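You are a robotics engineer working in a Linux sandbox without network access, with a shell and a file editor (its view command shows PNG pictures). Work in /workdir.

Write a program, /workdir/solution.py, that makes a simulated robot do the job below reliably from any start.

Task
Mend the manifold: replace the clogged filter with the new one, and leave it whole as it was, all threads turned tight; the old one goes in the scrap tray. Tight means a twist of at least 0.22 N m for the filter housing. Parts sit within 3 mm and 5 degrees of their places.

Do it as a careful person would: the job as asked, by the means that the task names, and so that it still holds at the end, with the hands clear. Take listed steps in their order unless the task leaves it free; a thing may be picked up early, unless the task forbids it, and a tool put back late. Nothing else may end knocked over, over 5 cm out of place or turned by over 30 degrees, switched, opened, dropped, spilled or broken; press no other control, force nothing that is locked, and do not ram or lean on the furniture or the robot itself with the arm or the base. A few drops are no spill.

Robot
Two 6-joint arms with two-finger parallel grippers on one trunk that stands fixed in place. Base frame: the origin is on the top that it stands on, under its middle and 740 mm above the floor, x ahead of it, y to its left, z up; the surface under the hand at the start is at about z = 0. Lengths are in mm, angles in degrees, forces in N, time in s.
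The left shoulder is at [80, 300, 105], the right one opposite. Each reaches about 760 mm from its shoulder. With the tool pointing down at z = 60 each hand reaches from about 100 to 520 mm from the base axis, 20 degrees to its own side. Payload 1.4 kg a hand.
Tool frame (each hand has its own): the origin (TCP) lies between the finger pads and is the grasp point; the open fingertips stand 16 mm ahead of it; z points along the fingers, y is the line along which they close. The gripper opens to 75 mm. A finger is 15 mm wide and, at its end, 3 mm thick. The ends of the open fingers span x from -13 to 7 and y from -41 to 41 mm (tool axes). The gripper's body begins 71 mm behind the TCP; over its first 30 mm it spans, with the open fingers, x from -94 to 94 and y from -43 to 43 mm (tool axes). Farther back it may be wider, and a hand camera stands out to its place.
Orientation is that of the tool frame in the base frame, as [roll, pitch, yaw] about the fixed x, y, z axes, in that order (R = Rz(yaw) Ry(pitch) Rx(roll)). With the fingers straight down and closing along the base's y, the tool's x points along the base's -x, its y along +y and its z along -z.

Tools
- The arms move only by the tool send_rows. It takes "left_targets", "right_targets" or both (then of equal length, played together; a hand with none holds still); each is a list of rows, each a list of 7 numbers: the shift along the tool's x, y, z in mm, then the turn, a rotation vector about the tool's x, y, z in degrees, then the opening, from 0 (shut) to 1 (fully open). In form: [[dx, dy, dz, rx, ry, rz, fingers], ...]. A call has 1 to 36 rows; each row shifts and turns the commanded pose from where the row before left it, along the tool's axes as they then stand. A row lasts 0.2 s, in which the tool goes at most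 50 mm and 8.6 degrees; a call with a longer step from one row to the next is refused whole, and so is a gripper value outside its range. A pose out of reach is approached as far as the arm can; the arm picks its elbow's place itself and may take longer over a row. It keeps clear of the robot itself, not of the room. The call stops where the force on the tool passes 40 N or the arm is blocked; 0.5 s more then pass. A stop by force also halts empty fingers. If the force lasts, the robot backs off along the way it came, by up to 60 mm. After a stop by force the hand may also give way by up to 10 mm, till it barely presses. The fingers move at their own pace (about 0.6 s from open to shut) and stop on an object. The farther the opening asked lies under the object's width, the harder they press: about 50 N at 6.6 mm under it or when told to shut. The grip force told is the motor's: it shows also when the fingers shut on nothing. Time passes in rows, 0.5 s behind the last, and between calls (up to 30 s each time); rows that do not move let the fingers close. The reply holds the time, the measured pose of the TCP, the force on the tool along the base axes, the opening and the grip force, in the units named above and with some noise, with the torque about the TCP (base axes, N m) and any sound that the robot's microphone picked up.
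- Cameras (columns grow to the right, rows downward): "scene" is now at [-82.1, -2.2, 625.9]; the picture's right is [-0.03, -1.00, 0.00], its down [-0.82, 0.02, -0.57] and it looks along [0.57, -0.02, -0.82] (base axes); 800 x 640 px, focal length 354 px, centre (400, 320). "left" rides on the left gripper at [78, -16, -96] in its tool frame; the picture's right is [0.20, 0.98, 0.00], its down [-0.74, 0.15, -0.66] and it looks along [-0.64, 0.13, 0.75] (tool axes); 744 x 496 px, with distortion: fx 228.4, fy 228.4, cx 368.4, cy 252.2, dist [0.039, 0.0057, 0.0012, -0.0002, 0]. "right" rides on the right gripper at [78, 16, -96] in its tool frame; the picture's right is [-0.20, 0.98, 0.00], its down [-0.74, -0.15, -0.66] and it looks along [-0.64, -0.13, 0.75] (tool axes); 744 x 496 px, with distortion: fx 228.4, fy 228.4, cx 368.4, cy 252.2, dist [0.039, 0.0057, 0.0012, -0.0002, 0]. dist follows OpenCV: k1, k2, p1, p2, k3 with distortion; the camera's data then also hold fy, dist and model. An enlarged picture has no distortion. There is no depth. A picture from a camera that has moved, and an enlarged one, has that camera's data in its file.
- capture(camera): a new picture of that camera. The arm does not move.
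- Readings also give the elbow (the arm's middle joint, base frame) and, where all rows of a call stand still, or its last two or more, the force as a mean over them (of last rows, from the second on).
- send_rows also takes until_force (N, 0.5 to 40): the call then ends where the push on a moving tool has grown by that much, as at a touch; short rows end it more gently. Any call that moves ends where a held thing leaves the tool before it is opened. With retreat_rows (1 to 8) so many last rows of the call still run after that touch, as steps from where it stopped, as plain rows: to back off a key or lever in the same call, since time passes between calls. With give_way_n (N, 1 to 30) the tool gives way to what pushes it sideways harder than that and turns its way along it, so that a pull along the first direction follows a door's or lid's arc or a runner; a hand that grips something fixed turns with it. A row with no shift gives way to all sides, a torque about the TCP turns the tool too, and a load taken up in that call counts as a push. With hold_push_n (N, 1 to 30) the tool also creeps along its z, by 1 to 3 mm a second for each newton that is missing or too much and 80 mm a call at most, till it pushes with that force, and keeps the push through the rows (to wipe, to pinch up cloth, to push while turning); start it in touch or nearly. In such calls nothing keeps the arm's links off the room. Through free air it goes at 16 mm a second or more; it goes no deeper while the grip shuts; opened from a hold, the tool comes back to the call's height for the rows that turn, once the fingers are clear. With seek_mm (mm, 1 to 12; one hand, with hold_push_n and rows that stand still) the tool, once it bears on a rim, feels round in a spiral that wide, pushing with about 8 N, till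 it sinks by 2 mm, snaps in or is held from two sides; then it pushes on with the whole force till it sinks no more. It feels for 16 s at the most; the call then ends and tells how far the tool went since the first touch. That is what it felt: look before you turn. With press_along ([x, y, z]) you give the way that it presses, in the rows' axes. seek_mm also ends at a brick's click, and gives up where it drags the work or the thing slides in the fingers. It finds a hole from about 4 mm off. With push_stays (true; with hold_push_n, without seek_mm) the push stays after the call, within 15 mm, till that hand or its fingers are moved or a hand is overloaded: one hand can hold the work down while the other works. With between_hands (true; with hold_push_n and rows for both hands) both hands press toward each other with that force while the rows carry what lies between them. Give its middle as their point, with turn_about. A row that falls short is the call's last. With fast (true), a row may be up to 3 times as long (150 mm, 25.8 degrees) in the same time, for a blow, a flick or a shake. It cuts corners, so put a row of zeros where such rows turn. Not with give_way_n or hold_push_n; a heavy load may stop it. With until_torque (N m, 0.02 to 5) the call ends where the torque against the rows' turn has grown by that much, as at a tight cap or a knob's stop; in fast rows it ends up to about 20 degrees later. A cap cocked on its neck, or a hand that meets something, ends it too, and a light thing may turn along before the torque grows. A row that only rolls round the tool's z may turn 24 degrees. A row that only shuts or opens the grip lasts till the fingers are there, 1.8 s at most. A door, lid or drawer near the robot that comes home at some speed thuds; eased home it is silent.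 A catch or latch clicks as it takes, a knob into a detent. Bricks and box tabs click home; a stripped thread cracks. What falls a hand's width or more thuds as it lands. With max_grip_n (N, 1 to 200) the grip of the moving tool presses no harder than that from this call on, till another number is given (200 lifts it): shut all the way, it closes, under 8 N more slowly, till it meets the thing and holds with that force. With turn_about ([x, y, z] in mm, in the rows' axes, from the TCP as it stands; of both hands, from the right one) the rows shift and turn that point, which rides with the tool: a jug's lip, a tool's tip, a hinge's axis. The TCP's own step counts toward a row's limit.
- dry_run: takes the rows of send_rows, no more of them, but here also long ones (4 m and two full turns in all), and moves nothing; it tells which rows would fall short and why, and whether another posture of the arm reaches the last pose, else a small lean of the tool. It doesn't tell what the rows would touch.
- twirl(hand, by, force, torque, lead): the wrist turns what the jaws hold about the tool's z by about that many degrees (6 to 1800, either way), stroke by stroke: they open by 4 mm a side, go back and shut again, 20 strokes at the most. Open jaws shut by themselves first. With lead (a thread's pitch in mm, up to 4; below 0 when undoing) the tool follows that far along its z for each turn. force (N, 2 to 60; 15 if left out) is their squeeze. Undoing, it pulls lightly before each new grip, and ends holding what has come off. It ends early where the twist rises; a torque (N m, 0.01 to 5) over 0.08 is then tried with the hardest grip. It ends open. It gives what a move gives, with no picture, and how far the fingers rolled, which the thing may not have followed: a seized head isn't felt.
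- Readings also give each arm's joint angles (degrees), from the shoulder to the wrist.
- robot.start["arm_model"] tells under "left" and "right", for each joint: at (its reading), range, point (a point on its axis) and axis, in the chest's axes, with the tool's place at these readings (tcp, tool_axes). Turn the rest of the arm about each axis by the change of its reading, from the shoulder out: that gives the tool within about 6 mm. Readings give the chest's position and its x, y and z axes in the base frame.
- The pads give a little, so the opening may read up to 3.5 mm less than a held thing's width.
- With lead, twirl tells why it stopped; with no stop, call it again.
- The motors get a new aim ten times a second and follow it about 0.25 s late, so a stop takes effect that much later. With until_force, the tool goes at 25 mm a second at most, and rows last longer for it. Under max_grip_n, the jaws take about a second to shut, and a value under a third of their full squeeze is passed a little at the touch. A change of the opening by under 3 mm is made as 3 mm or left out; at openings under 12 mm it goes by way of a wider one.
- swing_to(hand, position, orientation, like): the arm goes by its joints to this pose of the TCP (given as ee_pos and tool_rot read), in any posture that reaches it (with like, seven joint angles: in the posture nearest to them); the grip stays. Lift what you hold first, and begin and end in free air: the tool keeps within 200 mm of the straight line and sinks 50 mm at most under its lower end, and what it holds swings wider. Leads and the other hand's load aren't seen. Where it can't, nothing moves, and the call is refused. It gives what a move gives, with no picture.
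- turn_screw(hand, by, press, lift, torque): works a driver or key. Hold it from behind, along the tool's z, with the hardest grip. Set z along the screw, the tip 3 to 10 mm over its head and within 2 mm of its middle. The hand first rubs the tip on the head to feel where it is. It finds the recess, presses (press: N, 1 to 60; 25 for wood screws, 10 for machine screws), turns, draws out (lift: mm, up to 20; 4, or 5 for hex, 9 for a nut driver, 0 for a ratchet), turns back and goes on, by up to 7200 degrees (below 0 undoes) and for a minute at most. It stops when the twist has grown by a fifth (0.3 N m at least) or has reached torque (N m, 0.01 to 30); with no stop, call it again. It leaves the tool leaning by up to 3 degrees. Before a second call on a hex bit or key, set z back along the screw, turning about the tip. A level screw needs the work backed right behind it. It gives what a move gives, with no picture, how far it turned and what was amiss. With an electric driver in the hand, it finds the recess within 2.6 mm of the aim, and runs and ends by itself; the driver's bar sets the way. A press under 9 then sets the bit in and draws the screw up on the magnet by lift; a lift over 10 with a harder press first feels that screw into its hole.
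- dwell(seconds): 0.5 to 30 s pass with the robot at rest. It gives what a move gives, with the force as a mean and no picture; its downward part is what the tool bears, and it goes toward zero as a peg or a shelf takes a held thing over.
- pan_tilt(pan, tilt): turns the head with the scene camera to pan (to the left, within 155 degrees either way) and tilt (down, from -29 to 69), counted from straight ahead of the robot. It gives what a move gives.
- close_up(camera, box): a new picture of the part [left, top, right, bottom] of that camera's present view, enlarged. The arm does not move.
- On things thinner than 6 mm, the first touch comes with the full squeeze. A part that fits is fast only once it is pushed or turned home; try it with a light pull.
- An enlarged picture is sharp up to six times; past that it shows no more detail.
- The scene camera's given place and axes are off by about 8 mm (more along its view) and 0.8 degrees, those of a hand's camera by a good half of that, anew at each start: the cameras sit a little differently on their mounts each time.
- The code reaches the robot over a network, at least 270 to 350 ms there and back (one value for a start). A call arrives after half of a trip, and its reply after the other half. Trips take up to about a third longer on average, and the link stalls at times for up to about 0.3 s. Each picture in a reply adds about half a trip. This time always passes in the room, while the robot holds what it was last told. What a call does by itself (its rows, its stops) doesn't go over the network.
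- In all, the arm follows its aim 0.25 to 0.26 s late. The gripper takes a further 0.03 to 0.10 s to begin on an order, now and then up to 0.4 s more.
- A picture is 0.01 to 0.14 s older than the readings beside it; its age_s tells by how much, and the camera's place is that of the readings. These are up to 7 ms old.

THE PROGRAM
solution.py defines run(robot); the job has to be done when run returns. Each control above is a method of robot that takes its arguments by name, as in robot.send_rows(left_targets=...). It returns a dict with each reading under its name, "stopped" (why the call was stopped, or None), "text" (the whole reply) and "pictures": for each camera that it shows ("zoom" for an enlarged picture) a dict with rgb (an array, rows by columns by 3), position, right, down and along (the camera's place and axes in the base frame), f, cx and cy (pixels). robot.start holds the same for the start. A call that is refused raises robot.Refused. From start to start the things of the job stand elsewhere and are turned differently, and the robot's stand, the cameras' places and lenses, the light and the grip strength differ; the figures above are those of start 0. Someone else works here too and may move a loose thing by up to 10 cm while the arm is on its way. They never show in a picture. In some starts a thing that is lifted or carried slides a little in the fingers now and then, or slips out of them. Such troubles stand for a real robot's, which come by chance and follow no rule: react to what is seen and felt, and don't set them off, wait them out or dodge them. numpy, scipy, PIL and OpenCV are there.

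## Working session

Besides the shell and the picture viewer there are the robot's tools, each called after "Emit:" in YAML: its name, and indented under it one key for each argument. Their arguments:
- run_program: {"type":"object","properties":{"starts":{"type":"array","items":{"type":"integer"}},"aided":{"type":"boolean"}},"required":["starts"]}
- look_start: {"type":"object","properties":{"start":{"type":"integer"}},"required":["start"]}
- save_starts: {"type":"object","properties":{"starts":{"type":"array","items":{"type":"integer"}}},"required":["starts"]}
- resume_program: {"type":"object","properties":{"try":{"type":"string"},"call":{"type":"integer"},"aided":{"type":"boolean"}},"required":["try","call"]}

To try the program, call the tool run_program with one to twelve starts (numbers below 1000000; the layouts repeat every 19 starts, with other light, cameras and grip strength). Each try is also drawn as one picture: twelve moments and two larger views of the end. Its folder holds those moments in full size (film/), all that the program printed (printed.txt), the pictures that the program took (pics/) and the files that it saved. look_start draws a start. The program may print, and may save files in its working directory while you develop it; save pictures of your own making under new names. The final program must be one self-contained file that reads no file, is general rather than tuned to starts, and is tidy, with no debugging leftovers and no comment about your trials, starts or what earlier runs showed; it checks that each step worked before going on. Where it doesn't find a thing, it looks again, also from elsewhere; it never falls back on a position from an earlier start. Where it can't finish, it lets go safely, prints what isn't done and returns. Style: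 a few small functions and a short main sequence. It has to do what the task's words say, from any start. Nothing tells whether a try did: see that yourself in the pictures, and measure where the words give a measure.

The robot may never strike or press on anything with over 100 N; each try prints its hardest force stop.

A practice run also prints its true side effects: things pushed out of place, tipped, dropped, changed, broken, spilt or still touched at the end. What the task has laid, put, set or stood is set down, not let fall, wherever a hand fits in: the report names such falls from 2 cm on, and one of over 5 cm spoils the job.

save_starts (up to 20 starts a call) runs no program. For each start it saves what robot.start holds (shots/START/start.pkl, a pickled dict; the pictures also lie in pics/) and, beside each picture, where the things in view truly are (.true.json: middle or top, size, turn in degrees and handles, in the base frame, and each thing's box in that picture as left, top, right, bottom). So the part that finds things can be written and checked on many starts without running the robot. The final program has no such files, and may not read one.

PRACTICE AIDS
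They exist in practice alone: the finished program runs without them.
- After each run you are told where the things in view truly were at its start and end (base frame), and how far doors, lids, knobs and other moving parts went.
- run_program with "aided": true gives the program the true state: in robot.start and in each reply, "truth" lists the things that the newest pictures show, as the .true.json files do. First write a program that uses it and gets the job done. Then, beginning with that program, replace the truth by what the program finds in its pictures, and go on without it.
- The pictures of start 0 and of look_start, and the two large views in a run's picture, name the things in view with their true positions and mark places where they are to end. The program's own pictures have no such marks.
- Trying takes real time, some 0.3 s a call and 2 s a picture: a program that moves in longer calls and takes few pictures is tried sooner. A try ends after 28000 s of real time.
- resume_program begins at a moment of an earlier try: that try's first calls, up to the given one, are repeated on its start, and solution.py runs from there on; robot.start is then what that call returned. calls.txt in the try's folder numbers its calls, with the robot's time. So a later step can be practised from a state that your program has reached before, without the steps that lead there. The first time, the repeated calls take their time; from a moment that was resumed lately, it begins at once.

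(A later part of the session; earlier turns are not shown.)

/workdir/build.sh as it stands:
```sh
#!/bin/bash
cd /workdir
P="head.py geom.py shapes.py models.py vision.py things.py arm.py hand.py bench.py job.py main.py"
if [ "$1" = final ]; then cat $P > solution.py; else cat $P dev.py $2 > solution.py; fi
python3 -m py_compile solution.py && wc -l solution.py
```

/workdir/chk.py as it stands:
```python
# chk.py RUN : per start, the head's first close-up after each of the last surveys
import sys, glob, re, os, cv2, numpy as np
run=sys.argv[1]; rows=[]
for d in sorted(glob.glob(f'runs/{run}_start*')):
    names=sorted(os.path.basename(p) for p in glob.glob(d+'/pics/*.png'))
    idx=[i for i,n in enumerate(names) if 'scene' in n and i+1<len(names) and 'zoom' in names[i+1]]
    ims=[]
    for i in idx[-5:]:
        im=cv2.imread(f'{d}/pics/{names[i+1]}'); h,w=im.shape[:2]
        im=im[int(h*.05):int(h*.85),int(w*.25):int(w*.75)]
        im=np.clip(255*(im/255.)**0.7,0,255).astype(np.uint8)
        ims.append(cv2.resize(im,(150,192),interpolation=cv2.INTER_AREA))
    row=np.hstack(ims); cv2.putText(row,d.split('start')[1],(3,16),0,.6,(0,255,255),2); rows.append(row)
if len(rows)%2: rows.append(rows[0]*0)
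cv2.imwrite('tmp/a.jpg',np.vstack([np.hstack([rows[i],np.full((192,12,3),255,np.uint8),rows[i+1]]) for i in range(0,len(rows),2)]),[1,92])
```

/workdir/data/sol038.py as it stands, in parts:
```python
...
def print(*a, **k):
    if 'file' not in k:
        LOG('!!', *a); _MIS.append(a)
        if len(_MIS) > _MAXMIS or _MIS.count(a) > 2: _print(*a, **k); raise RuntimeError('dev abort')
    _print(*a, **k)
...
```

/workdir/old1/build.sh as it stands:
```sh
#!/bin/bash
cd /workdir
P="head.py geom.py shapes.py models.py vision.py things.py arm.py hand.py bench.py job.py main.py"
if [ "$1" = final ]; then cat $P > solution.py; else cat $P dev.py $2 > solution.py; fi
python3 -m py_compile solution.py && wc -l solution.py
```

View /workdir/tmp/a.jpg

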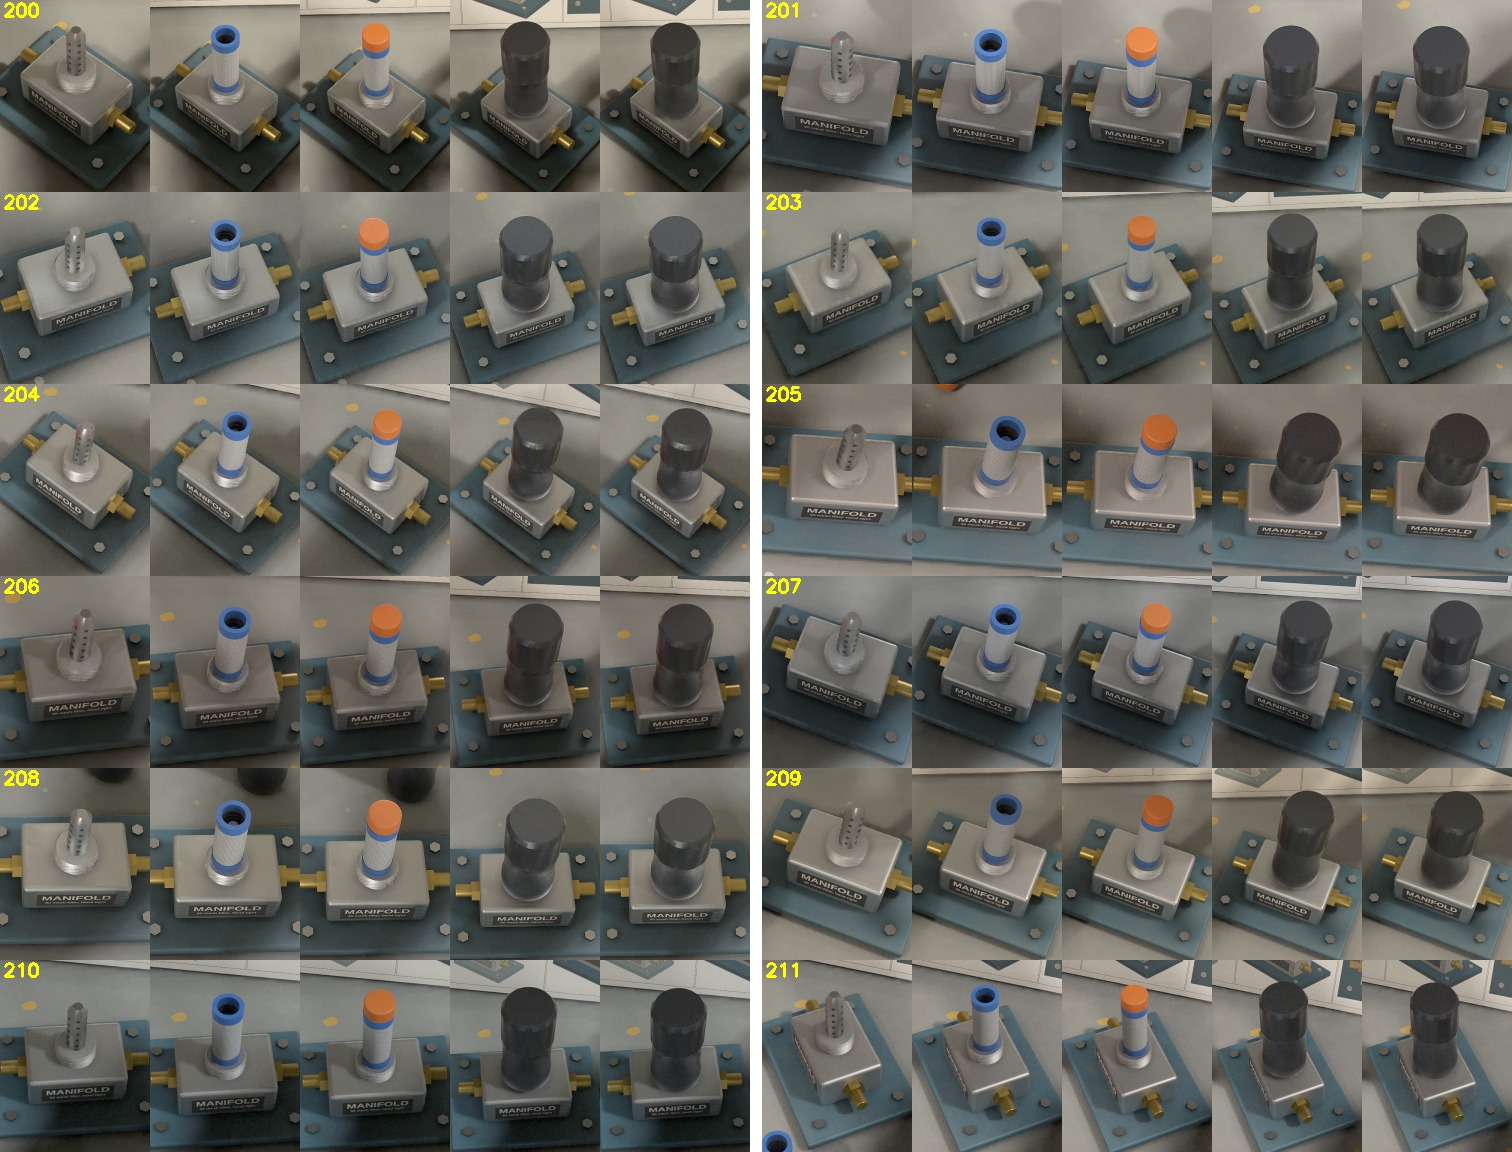

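```bash
cd /workdir && cat > probe.py <<'EOF'
import numpy as np
from scipy.spatial.transform import Rotation
def run(robot):
    r = robot.start
    s = min(("left", "right"), key=lambda s: abs(r[s + "_gripper_width"] - 47) - r[s + "_finger_force"])
    print(s, r[s + "_gripper_width"], r[s + "_finger_force"], "twist now", r[s + "_moment"][2])
    out = []
    for step in [2] * 20 + [6] * 8:
        R = Rotation.from_euler("xyz", r[s + "_tool_rot"], degrees=True).as_matrix()
        r = robot.send_rows(**{s + "_targets": [[0, 0, 0, *(R.T @ [0, 0, step]).tolist(), 0]]})
        out.append(r[s + "_moment"][2])
    print(out)
EOF
cp probe.py solution.py
for d in runs/039_start*; do echo $d $(tail -9 $d/calls.txt | awk '{printf "%s:%s ", $1, substr($4,1,5)}'); done
```

```text
runs/039_start200 491:send_ 492:send_ 493:send_ 494:close 495:send_ 496:send_ 497:captu 498:close 499:close
runs/039_start201 525:send_ 526:send_ 527:send_ 528:close 529:send_ 530:send_ 531:captu 532:close 533:close
runs/039_start202 573:send_ 574:send_ 575:send_ 576:close 577:send_ 578:send_ 579:captu 580:close 581:close
runs/039_start203 490:send_ 491:send_ 492:send_ 493:close 494:send_ 495:send_ 496:captu 497:close 498:close
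runs/039_start204 493:send_ 494:send_ 495:send_ 496:close 497:send_ 498:send_ 499:captu 500:close 501:close
runs/039_start205 477:send_ 478:send_ 479:send_ 480:close 481:send_ 482:send_ 483:captu 484:close 485:close
runs/039_start206 588:send_ 589:send_ 590:send_ 591:close 592:send_ 593:send_ 594:captu 595:close 596:close
runs/039_start207 478:send_ 479:send_ 480:send_ 481:close 482:send_ 483:send_ 484:captu 485:close 486:close
runs/039_start208 457:send_ 458:send_ 459:send_ 460:close 461:send_ 462:send_ 463:captu 464:close 465:close
runs/039_start209 499:send_ 500:send_ 501:send_ 502:close 503:send_ 504:send_ 505:captu 506:close 507:close
runs/039_start210 486:send_ 487:send_ 488:send_ 489:close 490:send_ 491:send_ 492:captu 493:close 494:close
runs/039_start211 663:send_ 664:send_ 665:send_ 666:close 667:send_ 668:send_ 669:captu 670:close 671:close
```

Emit:
resume_program:
  try: "039_start200"
  call: 492

```text
start 200: the program ran to its end; ended at 944 s after 28 calls; force stops 0; side effects: spray bowl is still touched; picture: runs/040_start200/film.png
truly, at the start (base frame, mm): sprayer manifold middle [315.0, 23.0, 61.0], turned -130.0 degrees; new filter middle [341.0, -256.0, 44.0], turned 39.0 degrees; filter housing middle [315.0, 23.0, 104.0], turned -130.0 degrees; scrap tray inside top [349.0, 258.0, 4.0], turned -66.0 degrees; scrap tray middle [349.0, 258.0, 15.0], turned -66.0 degrees; sprayer parts board middle [338.0, -318.0, 12.0], turned -113.0 degrees; sprayer leaflet middle [568.0, 50.0, 133.0], turned -88.0 degrees
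truly, at the end (base frame, mm): sprayer manifold middle [315.0, 23.0, 61.0], turned -130.0 degrees; filter housing middle [315.0, 23.0, 105.0], turned -70.0 degrees; clogged filter middle [346.0, 276.0, 17.0], turned 166.0 degrees; scrap tray inside top [349.0, 258.0, 4.0], turned -66.0 degrees; sprayer leaflet middle [568.0, 50.0, 133.0], turned -88.0 degrees; sprayer parts board middle [338.0, -318.0, 12.0], turned -113.0 degrees; scrap tray middle [349.0, 258.0, 15.0], turned -66.0 degrees
left 49.0 49.3 twist now 0.23
[-0.2, -0.44, -0.38, -0.43, -0.38, -0.4, -0.33, -0.27, -0.25, -0.28, -0.26, -0.23, -0.21, -0.13, -0.11, -0.1, -0.05, -0.09, -0.08, -0.01, -0.06, -0.09, -0.08, -0.08, -0.09, -0.09, -0.1, -0.09]
```

Emit:
resume_program:
  try: "039_start202"
  call: 574

```text
start 202: the program ran to its end; ended at 971 s after 28 calls; force stops 0; side effects: spray bowl is still touched; picture: runs/041_start202/film.png
truly, at the start (base frame, mm): sprayer manifold middle [244.0, -9.0, 61.0], turned -71.0 degrees; new filter middle [435.0, -217.0, 35.0], turned -96.0 degrees; filter housing middle [244.0, -9.0, 104.0], turned -71.0 degrees; scrap tray inside top [342.0, 261.0, 4.0], turned -97.0 degrees; scrap tray middle [342.0, 261.0, 15.0], turned -97.0 degrees; sprayer parts board middle [287.0, -312.0, 12.0], turned -97.0 degrees; sprayer leaflet middle [584.0, -74.0, 133.0], turned -91.0 degrees
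truly, at the end (base frame, mm): sprayer manifold middle [245.0, -9.0, 61.0], turned -71.0 degrees; filter housing middle [245.0, -9.0, 105.0], turned 72.0 degrees; clogged filter middle [346.0, 250.0, 17.0], turned -6.0 degrees; scrap tray inside top [342.0, 261.0, 4.0], turned -97.0 degrees; scrap tray middle [342.0, 261.0, 15.0], turned -97.0 degrees; sprayer parts board middle [287.0, -312.0, 12.0], turned -97.0 degrees; sprayer leaflet middle [584.0, -74.0, 133.0], turned -91.0 degrees
right 48.0 50.0 twist now 0.08
[-0.33, -0.37, -0.37, -0.45, -0.37, -0.31, -0.34, -0.31, -0.3, -0.23, -0.2, -0.21, -0.13, -0.1, -0.04, -0.05, -0.05, 0.0, -0.1, -0.04, -0.06, -0.07, -0.08, -0.14, -0.05, -0.06, -0.08, -0.11]
```

Emit:
resume_program:
  try: "039_start211"
  call: 664

```text
start 211: the program ran to its end; ended at 1081 s after 28 calls; force stops 0; side effects: spray bowl is still touched; picture: runs/042_start211/film.png
truly, at the start (base frame, mm): sprayer manifold middle [337.0, 93.0, 61.0], turned -149.0 degrees; new filter middle [290.0, -265.0, 44.0], turned -154.0 degrees; filter housing middle [337.0, 93.0, 104.0], turned -149.0 degrees; scrap tray inside top [310.0, 329.0, 4.0], turned -66.0 degrees; scrap tray middle [310.0, 329.0, 15.0], turned -66.0 degrees; sprayer parts board middle [272.0, -213.0, 12.0], turned -105.0 degrees; sprayer leaflet middle [573.0, 110.0, 133.0], turned -96.0 degrees
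truly, at the end (base frame, mm): sprayer manifold middle [337.0, 91.0, 61.0], turned -148.0 degrees; filter housing middle [337.0, 91.0, 105.0], turned -73.0 degrees; clogged filter middle [328.0, 328.0, 17.0], turned 22.0 degrees; scrap tray inside top [310.0, 329.0, 4.0], turned -66.0 degrees; sprayer leaflet middle [573.0, 110.0, 133.0], turned -96.0 degrees; scrap tray middle [310.0, 329.0, 15.0], turned -66.0 degrees; sprayer parts board middle [272.0, -213.0, 12.0], turned -105.0 degrees; laser level switch middle [370.0, -770.0, 147.0], turned to -10.0 degrees (shut -10.0, open 10.0); laser level middle [370.0, -770.0, 95.0], turned 90.0 degrees
truly, parts that move: laser level switch turns from -10 (shut) to 10 (open) degrees: -10 at the start, -10 to -10 on the way, -10 at the end
left 48.0 50.0 twist now 0.05
[-0.46, -0.34, -0.39, -0.45, -0.32, -0.33, -0.3, -0.31, -0.26, -0.19, -0.2, -0.06, -0.05, -0.08, -0.03, -0.02, -0.06, -0.03, -0.09, -0.13, -0.07, -0.01, -0.07, -0.12, -0.12, -0.13, -0.13, -0.13]
```

```bash
cd /workdir && ./build.sh final && cmp solution.py data/sol039_final.py && echo same; grep -nE "open\(['\"]|pickle|truth|LOG|imwrite|start [0-9]|try [0-9]" solution.py
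```

```text
1276 solution.py
same
```

View /workdir/runs/039_start206/film.png

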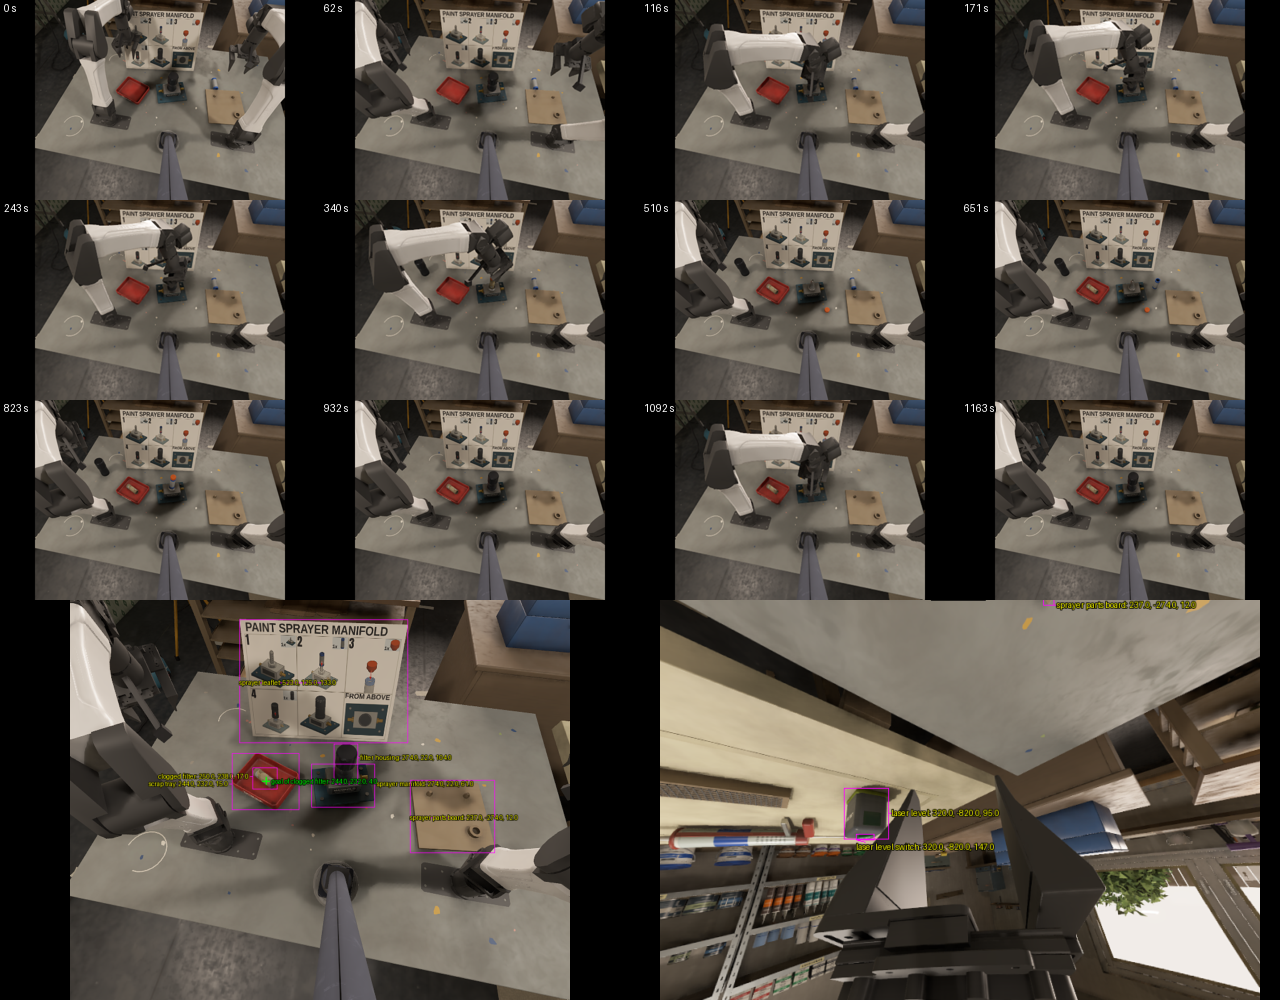

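Emit:
run_program:
  starts: [212,213,214,215,216,217,218,219,220,221,222,223]
  aided: false

```text
start 212: the program ran to its end; ended at 939 s after 490 calls; force stops 0; side effects: none; picture: runs/043_start212/film.png
truly, at the start (base frame, mm): sprayer manifold middle [326.0, -27.0, 61.0], turned -81.0 degrees; new filter middle [336.0, -238.0, 44.0], turned 118.0 degrees; filter housing middle [326.0, -27.0, 104.0], turned -81.0 degrees; scrap tray inside top [274.0, 265.0, 4.0], turned -79.0 degrees; sprayer parts board middle [318.0, -305.0, 12.0], turned -103.0 degrees; scrap tray middle [274.0, 265.0, 15.0], turned -79.0 degrees; sprayer leaflet middle [581.0, -23.0, 133.0], turned -83.0 degrees
truly, at the end (base frame, mm): sprayer manifold middle [326.0, -27.0, 61.0], turned -81.0 degrees; filter housing middle [326.0, -27.0, 104.0], turned -95.0 degrees; clogged filter middle [269.0, 255.0, 17.0], turned 1.0 degrees; scrap tray inside top [274.0, 265.0, 4.0], turned -79.0 degrees; sprayer parts board middle [318.0, -305.0, 12.0], turned -103.0 degrees; scrap tray middle [274.0, 265.0, 15.0], turned -79.0 degrees; laser level switch middle [370.0, -870.0, 147.0], turned to -10.0 degrees (shut -10.0, open 10.0)
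truly, parts that move: laser level switch turns from -10 (shut) to 10 (open) degrees: -10 at the start, -10 to -10 on the way, -10 at the end
The manifold is mended.

start 213: the program ran to its end; ended at 870 s after 486 calls; force stops 0; side effects: none; picture: runs/043_start213/film.png
truly, at the start (base frame, mm): sprayer manifold middle [270.0, 34.0, 61.0], turned -94.0 degrees; new filter middle [234.0, -292.0, 44.0], turned 39.0 degrees; filter housing middle [270.0, 34.0, 104.0], turned -94.0 degrees; scrap tray inside top [254.0, 243.0, 4.0], turned -102.0 degrees; sprayer parts board middle [267.0, -320.0, 12.0], turned -74.0 degrees; scrap tray middle [254.0, 243.0, 15.0], turned -102.0 degrees; sprayer leaflet middle [477.0, 36.0, 133.0], turned -91.0 degrees
truly, at the end (base frame, mm): sprayer manifold middle [270.0, 34.0, 61.0], turned -94.0 degrees; filter housing middle [270.0, 34.0, 104.0], turned -97.0 degrees; clogged filter middle [258.0, 222.0, 17.0], turned -19.0 degrees; scrap tray inside top [254.0, 243.0, 4.0], turned -102.0 degrees; sprayer parts board middle [267.0, -320.0, 12.0], turned -74.0 degrees; scrap tray middle [254.0, 243.0, 15.0], turned -102.0 degrees; laser level switch middle [270.0, -870.0, 147.0], turned to -10.0 degrees (shut -10.0, open 10.0); laser level middle [270.0, -870.0, 95.0], turned 90.0 degrees
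truly, parts that move: pendulum lock turns from -10 (shut) to 10 (open) degrees: -10 at the start, -10 to -10 on the way, -10 at the end; laser level switch turns from -10 (shut) to 10 (open) degrees: -10 at the start, -10 to -10 on the way, -10 at the end
Looking again: the old filter slipped out of the fingers.
The manifold is mended.

start 214: the program ran to its end; ended at 907 s after 507 calls; force stops 0; side effects: none; picture: runs/043_start214/film.png
truly, at the start (base frame, mm): sprayer manifold middle [154.0, -64.0, 61.0], turned -65.0 degrees; new filter middle [293.0, -298.0, 44.0], turned 149.0 degrees; filter housing middle [154.0, -64.0, 104.0], turned -65.0 degrees; scrap tray inside top [260.0, 144.0, 4.0], turned -82.0 degrees; sprayer parts board middle [295.0, -353.0, 12.0], turned -97.0 degrees; scrap tray middle [260.0, 144.0, 15.0], turned -82.0 degrees; sprayer leaflet middle [494.0, 22.0, 133.0], turned -87.0 degrees
truly, at the end (base frame, mm): sprayer manifold middle [150.0, -75.0, 61.0], turned -58.0 degrees; filter housing middle [150.0, -75.0, 104.0], turned 25.0 degrees; clogged filter middle [272.0, 138.0, 17.0], turned 127.0 degrees; scrap tray inside top [260.0, 144.0, 4.0], turned -82.0 degrees; sprayer parts board middle [295.0, -353.0, 12.0], turned -97.0 degrees; scrap tray middle [260.0, 144.0, 15.0], turned -82.0 degrees
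Looking again: the right hand was held up.
The manifold is mended.

start 215: the program ran to its end; ended at 906 s after 514 calls; force stops 0; side effects: none; picture: runs/043_start215/film.png
truly, at the start (base frame, mm): sprayer manifold middle [315.0, 9.0, 61.0], turned -133.0 degrees; new filter middle [296.0, -256.0, 44.0], turned 159.0 degrees; filter housing middle [315.0, 9.0, 104.0], turned -133.0 degrees; scrap tray inside top [378.0, 243.0, 4.0], turned -95.0 degrees; scrap tray middle [378.0, 243.0, 15.0], turned -95.0 degrees; sprayer parts board middle [308.0, -266.0, 12.0], turned -126.0 degrees; sprayer leaflet middle [587.0, -104.0, 133.0], turned -92.0 degrees
truly, at the end (base frame, mm): sprayer manifold middle [315.0, 9.0, 61.0], turned -133.0 degrees; filter housing middle [315.0, 9.0, 104.0], turned -176.0 degrees; clogged filter middle [412.0, 244.0, 17.0], turned -17.0 degrees; scrap tray inside top [381.0, 241.0, 4.0], turned -94.0 degrees; sprayer parts board middle [308.0, -266.0, 12.0], turned -126.0 degrees; scrap tray middle [381.0, 241.0, 15.0], turned -94.0 degrees
The manifold is mended.

start 216: the program ran to its end; ended at 888 s after 541 calls; force stops 0; side effects: none; picture: runs/043_start216/film.png
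truly, at the start (base frame, mm): sprayer manifold middle [187.0, 30.0, 61.0], turned -106.0 degrees; new filter middle [267.0, -147.0, 44.0], turned -99.0 degrees; filter housing middle [187.0, 30.0, 104.0], turned -106.0 degrees; scrap tray inside top [243.0, 359.0, 4.0], turned -95.0 degrees; scrap tray middle [243.0, 359.0, 15.0], turned -95.0 degrees; sprayer parts board middle [255.0, -215.0, 12.0], turned -72.0 degrees; sprayer leaflet middle [517.0, 56.0, 133.0], turned -96.0 degrees
truly, at the end (base frame, mm): sprayer manifold middle [187.0, 30.0, 61.0], turned -106.0 degrees; filter housing middle [187.0, 30.0, 104.0], turned -86.0 degrees; clogged filter middle [237.0, 353.0, 17.0], turned 25.0 degrees; scrap tray inside top [237.0, 356.0, 4.0], turned -95.0 degrees; scrap tray middle [237.0, 356.0, 15.0], turned -95.0 degrees; sprayer parts board middle [255.0, -215.0, 12.0], turned -72.0 degrees; laser level switch middle [320.0, -770.0, 147.0], turned to -10.0 degrees (shut -10.0, open 10.0); laser level middle [320.0, -770.0, 95.0], turned 90.0 degrees
truly, parts that move: laser level switch turns from -10 (shut) to 10 (open) degrees: -10 at the start, -10 to -10 on the way, -10 at the end
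The manifold is mended.

start 217: the program ran to its end; ended at 1147 s after 716 calls; force stops 0; side effects: none; picture: runs/043_start217/film.png
truly, at the start (base frame, mm): sprayer manifold middle [188.0, -11.0, 61.0], turned -114.0 degrees; new filter middle [425.0, -247.0, 13.0], turned -94.0 degrees; filter housing middle [188.0, -11.0, 104.0], turned -114.0 degrees; scrap tray inside top [374.0, 225.0, 4.0], turned -68.0 degrees; scrap tray middle [374.0, 225.0, 15.0], turned -68.0 degrees; sprayer parts board middle [279.0, -285.0, 12.0], turned -93.0 degrees; sprayer leaflet middle [587.0, 4.0, 133.0], turned -93.0 degrees
truly, at the end (base frame, mm): sprayer manifold middle [188.0, -10.0, 61.0], turned -114.0 degrees; filter housing middle [188.0, -10.0, 104.0], turned -69.0 degrees; clogged filter middle [377.0, 212.0, 17.0], turned -3.0 degrees; scrap tray inside top [374.0, 225.0, 4.0], turned -68.0 degrees; sprayer parts board middle [278.0, -282.0, 12.0], turned -93.0 degrees; scrap tray middle [374.0, 225.0, 15.0], turned -68.0 degrees
The manifold is mended.

start 218: the program ran to its end; ended at 841 s after 474 calls; force stops 0; side effects: none; picture: runs/043_start218/film.png
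truly, at the start (base frame, mm): sprayer manifold middle [256.0, 39.0, 61.0], turned -62.0 degrees; new filter middle [392.0, -229.0, 44.0], turned 159.0 degrees; filter housing middle [256.0, 39.0, 104.0], turned -62.0 degrees; scrap tray inside top [327.0, 295.0, 4.0], turned -83.0 degrees; scrap tray middle [327.0, 295.0, 15.0], turned -83.0 degrees; sprayer parts board middle [316.0, -211.0, 12.0], turned -89.0 degrees; sprayer leaflet middle [558.0, 64.0, 133.0], turned -93.0 degrees
truly, at the end (base frame, mm): sprayer manifold middle [256.0, 39.0, 61.0], turned -62.0 degrees; filter housing middle [256.0, 39.0, 104.0], turned -89.0 degrees; clogged filter middle [329.0, 306.0, 17.0], turned 172.0 degrees; scrap tray inside top [327.0, 295.0, 4.0], turned -83.0 degrees; scrap tray middle [327.0, 295.0, 15.0], turned -83.0 degrees; sprayer parts board middle [316.0, -211.0, 12.0], turned -89.0 degrees; laser level switch middle [370.0, -770.0, 147.0], turned to -10.0 degrees (shut -10.0, open 10.0); laser level middle [370.0, -770.0, 95.0], turned 90.0 degrees
truly, parts that move: laser level switch turns from -10 (shut) to 10 (open) degrees: -10 at the start, -10 to -10 on the way, -10 at the end
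The manifold is mended.

start 219: the program ran to its end; ended at 1029 s after 586 calls; force stops 0; side effects: none; picture: runs/043_start219/film.png
truly, at the start (base frame, mm): sprayer manifold middle [315.0, 23.0, 61.0], turned -130.0 degrees; new filter middle [341.0, -256.0, 44.0], turned 39.0 degrees; filter housing middle [315.0, 23.0, 104.0], turned -130.0 degrees; scrap tray inside top [349.0, 258.0, 4.0], turned -66.0 degrees; scrap tray middle [349.0, 258.0, 15.0], turned -66.0 degrees; sprayer parts board middle [338.0, -318.0, 12.0], turned -113.0 degrees; sprayer leaflet middle [568.0, 50.0, 133.0], turned -88.0 degrees
truly, at the end (base frame, mm): sprayer manifold middle [314.0, 24.0, 61.0], turned -130.0 degrees; filter housing middle [314.0, 24.0, 104.0], turned -85.0 degrees; clogged filter middle [346.0, 272.0, 17.0], turned 166.0 degrees; scrap tray inside top [349.0, 258.0, 4.0], turned -66.0 degrees; sprayer parts board middle [338.0, -318.0, 12.0], turned -113.0 degrees; scrap tray middle [349.0, 258.0, 15.0], turned -66.0 degrees
The manifold is mended.

start 220: the program ran to its end; ended at 887 s after 514 calls; force stops 0; side effects: none; picture: runs/043_start220/film.png
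truly, at the start (base frame, mm): sprayer manifold middle [243.0, -4.0, 61.0], turned -100.0 degrees; new filter middle [312.0, -314.0, 44.0], turned -137.0 degrees; filter housing middle [243.0, -4.0, 104.0], turned -100.0 degrees; scrap tray inside top [326.0, 204.0, 4.0], turned -120.0 degrees; scrap tray middle [326.0, 204.0, 15.0], turned -120.0 degrees; sprayer parts board middle [276.0, -322.0, 12.0], turned -75.0 degrees; sprayer leaflet middle [556.0, -79.0, 133.0], turned -88.0 degrees
truly, at the end (base frame, mm): sprayer manifold middle [243.0, -4.0, 61.0], turned -100.0 degrees; filter housing middle [243.0, -4.0, 104.0], turned -86.0 degrees; clogged filter middle [317.0, 191.0, 17.0], turned 0.0 degrees; scrap tray inside top [326.0, 204.0, 4.0], turned -120.0 degrees; sprayer parts board middle [276.0, -322.0, 12.0], turned -75.0 degrees; scrap tray middle [326.0, 204.0, 15.0], turned -120.0 degrees; laser level switch middle [370.0, -870.0, 147.0], turned to -10.0 degrees (shut -10.0, open 10.0)
truly, parts that move: laser level switch turns from -10 (shut) to 10 (open) degrees: -10 at the start, -10 to -10 on the way, -10 at the end
Looking again: the right hand was held up.
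The manifold is mended.

start 221: the program ran to its end; ended at 938 s after 485 calls; force stops 0; side effects: none; picture: runs/043_start221/film.png
truly, at the start (base frame, mm): sprayer manifold middle [244.0, -9.0, 61.0], turned -71.0 degrees; new filter middle [435.0, -217.0, 35.0], turned -96.0 degrees; filter housing middle [244.0, -9.0, 104.0], turned -71.0 degrees; scrap tray inside top [342.0, 261.0, 4.0], turned -97.0 degrees; scrap tray middle [342.0, 261.0, 15.0], turned -97.0 degrees; sprayer parts board middle [287.0, -312.0, 12.0], turned -97.0 degrees; sprayer leaflet middle [584.0, -74.0, 133.0], turned -91.0 degrees
truly, at the end (base frame, mm): sprayer manifold middle [244.0, -9.0, 61.0], turned -71.0 degrees; filter housing middle [244.0, -9.0, 104.0], turned -26.0 degrees; clogged filter middle [355.0, 256.0, 17.0], turned -4.0 degrees; scrap tray inside top [342.0, 261.0, 4.0], turned -97.0 degrees; sprayer parts board middle [287.0, -312.0, 12.0], turned -97.0 degrees; scrap tray middle [342.0, 261.0, 15.0], turned -97.0 degrees; laser level switch middle [370.0, -870.0, 147.0], turned to -10.0 degrees (shut -10.0, open 10.0)
truly, parts that move: laser level switch turns from -10 (shut) to 10 (open) degrees: -10 at the start, -10 to -10 on the way, -10 at the end
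The manifold is mended.

start 222: the program ran to its end; ended at 1000 s after 549 calls; force stops 0; side effects: none; picture: runs/043_start222/film.png
truly, at the start (base frame, mm): sprayer manifold middle [327.0, -41.0, 61.0], turned -66.0 degrees; new filter middle [362.0, -258.0, 44.0], turned -49.0 degrees; filter housing middle [327.0, -41.0, 104.0], turned -66.0 degrees; scrap tray inside top [340.0, 256.0, 4.0], turned -79.0 degrees; scrap tray middle [340.0, 256.0, 15.0], turned -79.0 degrees; sprayer parts board middle [325.0, -274.0, 12.0], turned -101.0 degrees; sprayer leaflet middle [590.0, 45.0, 133.0], turned -88.0 degrees
truly, at the end (base frame, mm): sprayer manifold middle [327.0, -41.0, 61.0], turned -67.0 degrees; filter housing middle [327.0, -41.0, 104.0], turned -47.0 degrees; clogged filter middle [339.0, 248.0, 17.0], turned -2.0 degrees; scrap tray inside top [340.0, 256.0, 4.0], turned -79.0 degrees; sprayer parts board middle [325.0, -274.0, 12.0], turned -101.0 degrees; scrap tray middle [340.0, 256.0, 15.0], turned -79.0 degrees
The manifold is mended.

start 223: the program ran to its end; ended at 995 s after 540 calls; force stops 0; side effects: none; picture: runs/043_start223/film.png
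truly, at the start (base frame, mm): sprayer manifold middle [249.0, 37.0, 61.0], turned -116.0 degrees; new filter middle [324.0, -245.0, 44.0], turned -170.0 degrees; filter housing middle [249.0, 37.0, 104.0], turned -116.0 degrees; scrap tray inside top [233.0, 244.0, 4.0], turned -89.0 degrees; scrap tray middle [233.0, 244.0, 15.0], turned -89.0 degrees; sprayer parts board middle [249.0, -192.0, 12.0], turned -101.0 degrees; sprayer leaflet middle [501.0, -16.0, 133.0], turned -89.0 degrees
truly, at the end (base frame, mm): sprayer manifold middle [249.0, 37.0, 61.0], turned -115.0 degrees; filter housing middle [249.0, 37.0, 104.0], turned 126.0 degrees; clogged filter middle [240.0, 251.0, 17.0], turned 149.0 degrees; scrap tray inside top [233.0, 244.0, 4.0], turned -89.0 degrees; scrap tray middle [233.0, 244.0, 15.0], turned -89.0 degrees; sprayer parts board middle [249.0, -192.0, 12.0], turned -101.0 degrees; laser level switch middle [320.0, -820.0, 147.0], turned to -10.0 degrees (shut -10.0, open 10.0); laser level middle [320.0, -820.0, 95.0], turned 90.0 degrees
truly, parts that move: laser level switch turns from -10 (shut) to 10 (open) degrees: -10 at the start, -10 to -10 on the way, -10 at the end
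Looking again: the housing slipped out of the fingers.
The manifold is mended.
```

```bash
cd /workdir && python3 chk.py 043; for s in 213 214 220 223; do echo $s $(grep capture runs/043_start$s/calls.txt | awk '{printf "%s(%ds) ", $1, $2}'); done
```

```text
213 7(10s) 11(49s) 119(282s) 155(339s) 188(392s) 255(482s) 304(555s) 389(663s) 484(867s)
214 7(9s) 107(251s) 153(325s) 189(385s) 225(445s) 294(540s) 345(614s) 416(706s) 505(903s)
220 7(8s) 94(222s) 145(301s) 186(359s) 221(419s) 273(487s) 324(560s) 419(680s) 512(883s)
223 7(10s) 11(51s) 103(271s) 144(338s) 182(401s) 246(493s) 312(591s) 362(676s) 431(770s) 538(991s)
```

View /workdir/tmp/a.jpg

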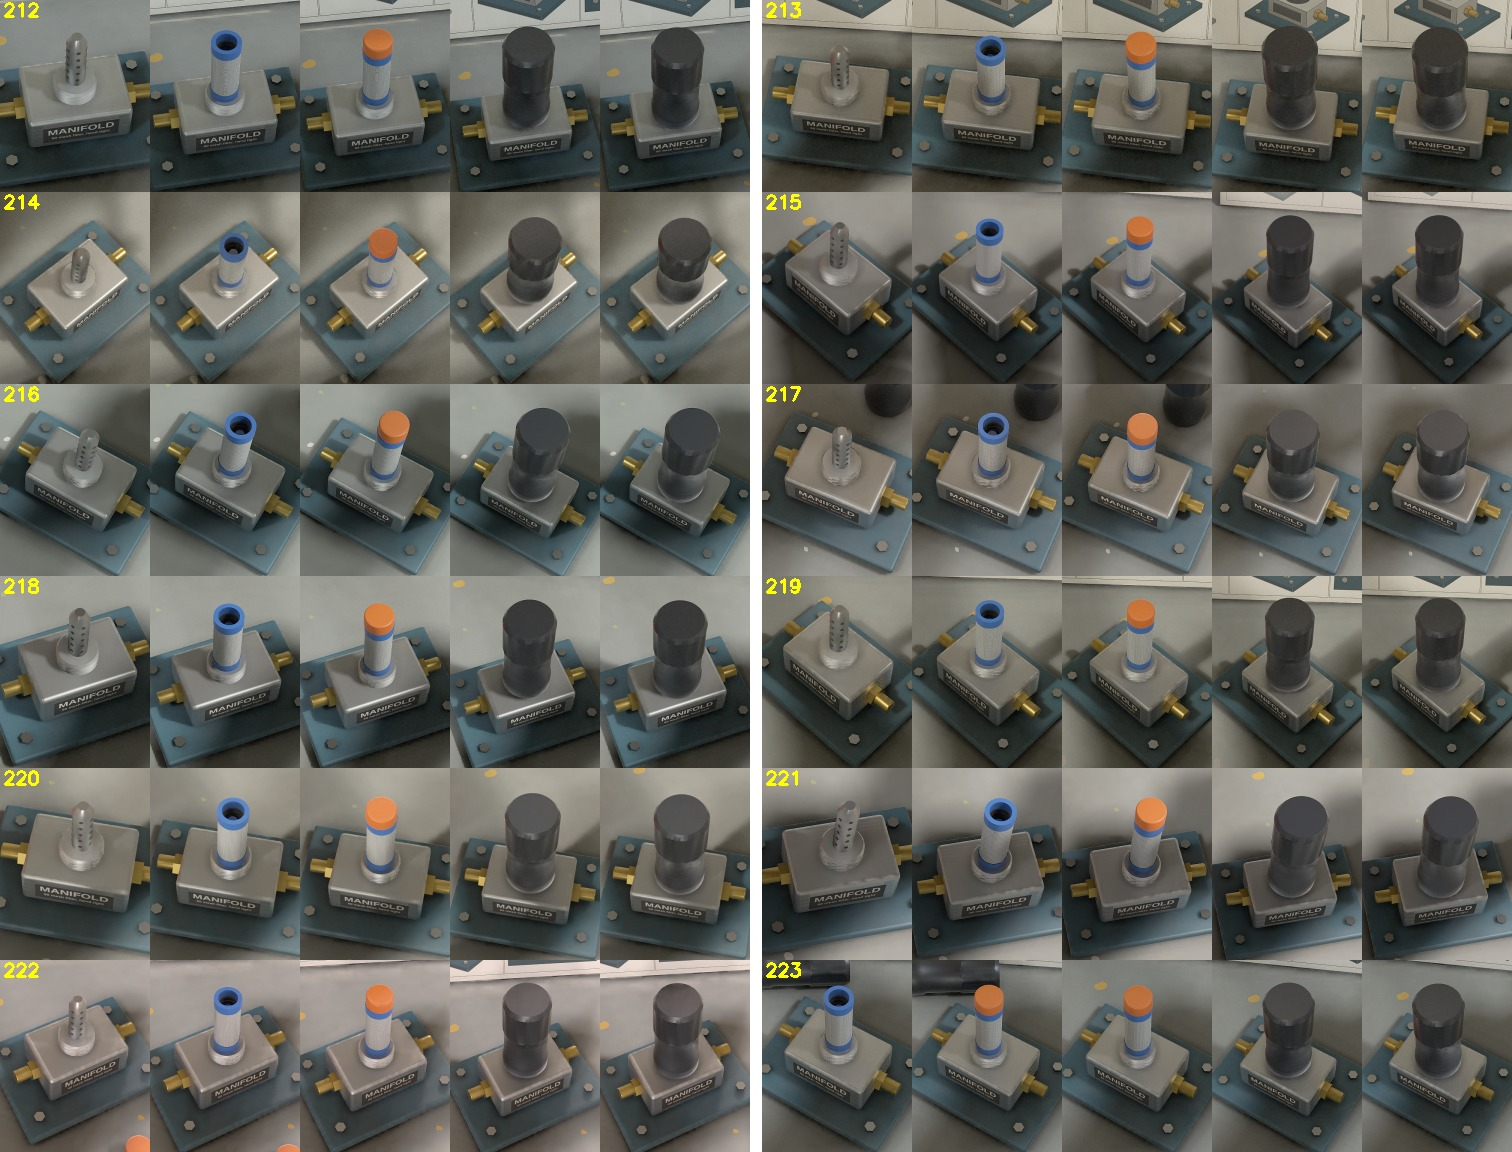

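```bash
cd /workdir && sed -n 92,112p runs/043_start214/calls.txt | tr '\n' ';'; echo; sed -n 80,98p runs/043_start220/calls.txt | tr '\n' ';'; echo; sed -n 165,192p runs/043_start213/calls.txt | tr '\n' ';'; echo; for s in 214 220; do ls runs/043_start$s/pics | grep png | head -32 | tr '\n' ' '; echo; done; cat lg.sh mis.sh st.py
```

```text
92 223.3 s send_rows;93 226.9 s send_rows;94 228.7 s send_rows;95 232.2 s send_rows;96 233.4 s send_rows;97 236.2 s send_rows;98 237.3 s send_rows;99 238.5 s send_rows;100 239.7 s send_rows;101 241.0 s send_rows;102 242.3 s send_rows;103 243.7 s send_rows;104 244.9 s send_rows;105 246.4 s send_rows;106 250.7 s send_rows;107 251.1 s capture;108 251.6 s close_up;109 257.7 s close_up;110 258.6 s close_up;111 265.0 s send_rows;112 266.1 s send_rows;
80 193.8 s send_rows;81 197.2 s send_rows;82 198.6 s send_rows;83 202.2 s send_rows;84 204.2 s send_rows;85 207.7 s send_rows;86 208.9 s send_rows;87 211.2 s send_rows;88 212.5 s send_rows;89 213.8 s send_rows;90 215.0 s send_rows;91 216.2 s send_rows;92 217.7 s send_rows;93 222.2 s send_rows;94 222.6 s capture;95 223.1 s close_up;96 227.2 s close_up;97 228.1 s close_up;98 237.5 s send_rows;
165 356.3 s send_rows;166 356.6 s close_up;167 358.4 s send_rows;168 358.7 s close_up;169 360.3 s send_rows;170 361.3 s send_rows;171 362.4 s send_rows;172 363.4 s send_rows;173 366.6 s send_rows;174 368.0 s send_rows;175 369.5 s send_rows;176 369.9 s close_up;177 371.6 s send_rows;178 377.8 s send_rows;179 378.8 s send_rows;180 379.1 s close_up;181 380.3 s close_up;182 382.7 s send_rows;183 383.7 s send_rows;184 386.0 s send_rows;185 387.3 s send_rows;186 388.5 s send_rows;187 392.1 s send_rows;188 392.4 s capture;189 392.9 s close_up;190 394.4 s close_up;191 395.4 s close_up;192 396.6 s close_up;
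000_left.png 000_right.png 000_scene.png 001_zoom.png 003_zoom.png 004_zoom.png 007_zoom.png 008_scene.png 009_zoom.png 010_zoom.png 012_zoom.png 017_zoom.png 020_zoom.png 023_zoom.png 134_scene.png 135_zoom.png 136_zoom.png 137_zoom.png 142_zoom.png 144_zoom.png 146_zoom.png 161_zoom.png 165_zoom.png 184_scene.png 185_zoom.png 186_zoom.png 187_zoom.png 188_zoom.png 192_zoom.png 195_zoom.png 197_zoom.png 201_zoom.png 
000_left.png 000_right.png 000_scene.png 001_zoom.png 003_zoom.png 004_zoom.png 007_zoom.png 008_scene.png 009_zoom.png 010_zoom.png 012_zoom.png 017_zoom.png 020_zoom.png 022_zoom.png 119_scene.png 120_zoom.png 121_zoom.png 122_zoom.png 127_zoom.png 129_zoom.png 134_zoom.png 150_zoom.png 154_zoom.png 175_scene.png 176_zoom.png 177_zoom.png 178_zoom.png 179_zoom.png 183_zoom.png 186_zoom.png 188_zoom.png 195_zoom.png 
#!/bin/bash
# lg.sh RUN START from to  : compact log
f=$(ls -d /workdir/runs/$(printf %03d $1)_start$2)/log.txt
awk -v a=${3:-0} -v b=${4:-99999} '{ if (match($0,/^\[ *[0-9]+/)) {n=substr($0,2,RLENGTH-1)+0} if (n>=a && n<=b) print }' $f | sed -E 's/  +/ /g; s/\[ /[/g; s/ \]/]/g' | cut -c1-${W:-200}
#!/bin/bash
# mis.sh RUN START [count] [context]: the lines before each mishap
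W=${W:-330} ./lg.sh $1 $2 | grep -v -E "\] T |fit survey" | grep -B${4:-2} -m${3:-3} '!!' | sed -E 's/ w [0-9.]+ [0-9.]+ / /'
import sys,re,glob
for run in sys.argv[1:]:
  for d in sorted(glob.glob(f'runs/{int(run):03d}_start*')):
    n=0; out=[]; lag=[]
    try: L=open(d+'/log.txt').readlines()
    except: continue
    for l in L:
        if 'set_aside/take/unscrew ' in l:
            n+=1
            if 'stopped' in l: out.append(f'S{n}')
            lag.append(float(re.search(r'e \[.*?\] \[(.*?)\]',l)[1].split()[2]))
        if 'comes_free' in l:
            f=float(re.search(r'F \[(.*?)\]',l)[1].split()[2]); z=float(re.search(r' [lr] \[(.*?)\]',l)[1].split()[2])
            out.append(f'{n}:{f:.0f}')
        if 'take/reach' in l and n: break
    print(d[5:], n, f'lag{sum(lag)/max(len(lag),1):.1f}', ' '.join(out))
```

```bash
cd /workdir && ./build.sh dev
```

```text
1362 solution.py
```

Emit:
run_program:
  starts: [214,220]
  aided: true

```text
start 214: the program ran to its end; ended at 855 s after 470 calls; force stops 0; side effects: none; picture: runs/044_start214/film.png
truly, at the start (base frame, mm): sprayer manifold middle [154.0, -64.0, 61.0], turned -65.0 degrees; new filter middle [293.0, -298.0, 44.0], turned 149.0 degrees; filter housing middle [154.0, -64.0, 104.0], turned -65.0 degrees; scrap tray inside top [260.0, 144.0, 4.0], turned -82.0 degrees; sprayer parts board middle [295.0, -353.0, 12.0], turned -97.0 degrees; scrap tray middle [260.0, 144.0, 15.0], turned -82.0 degrees; sprayer leaflet middle [494.0, 22.0, 133.0], turned -87.0 degrees
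truly, at the end (base frame, mm): sprayer manifold middle [154.0, -65.0, 61.0], turned -65.0 degrees; filter housing middle [154.0, -65.0, 104.0], turned -118.0 degrees; clogged filter middle [268.0, 142.0, 17.0], turned -54.0 degrees; scrap tray inside top [260.0, 144.0, 4.0], turned -82.0 degrees; sprayer parts board middle [295.0, -353.0, 12.0], turned -97.0 degrees; scrap tray middle [260.0, 144.0, 15.0], turned -82.0 degrees
The manifold is mended.

start 220: the program ran to its end; ended at 896 s after 545 calls; force stops 0; side effects: none; picture: runs/044_start220/film.png
truly, at the start (base frame, mm): sprayer manifold middle [243.0, -4.0, 61.0], turned -100.0 degrees; new filter middle [312.0, -314.0, 44.0], turned -137.0 degrees; filter housing middle [243.0, -4.0, 104.0], turned -100.0 degrees; scrap tray inside top [326.0, 204.0, 4.0], turned -120.0 degrees; scrap tray middle [326.0, 204.0, 15.0], turned -120.0 degrees; sprayer parts board middle [276.0, -322.0, 12.0], turned -75.0 degrees; sprayer leaflet middle [556.0, -79.0, 133.0], turned -88.0 degrees
truly, at the end (base frame, mm): sprayer manifold middle [243.0, -4.0, 61.0], turned -100.0 degrees; filter housing middle [243.0, -4.0, 104.0], turned -123.0 degrees; clogged filter middle [316.0, 196.0, 17.0], turned -2.0 degrees; scrap tray inside top [324.0, 204.0, 4.0], turned -119.0 degrees; sprayer parts board middle [276.0, -322.0, 12.0], turned -75.0 degrees; scrap tray middle [324.0, 204.0, 15.0], turned -119.0 degrees; laser level switch middle [370.0, -870.0, 147.0], turned to -10.0 degrees (shut -10.0, open 10.0)
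truly, parts that move: laser level switch turns from -10 (shut) to 10 (open) degrees: -10 at the start, -10 to -10 on the way, -10 at the end
Looking again: the filter came up with the stopper.
The manifold is mended.
```

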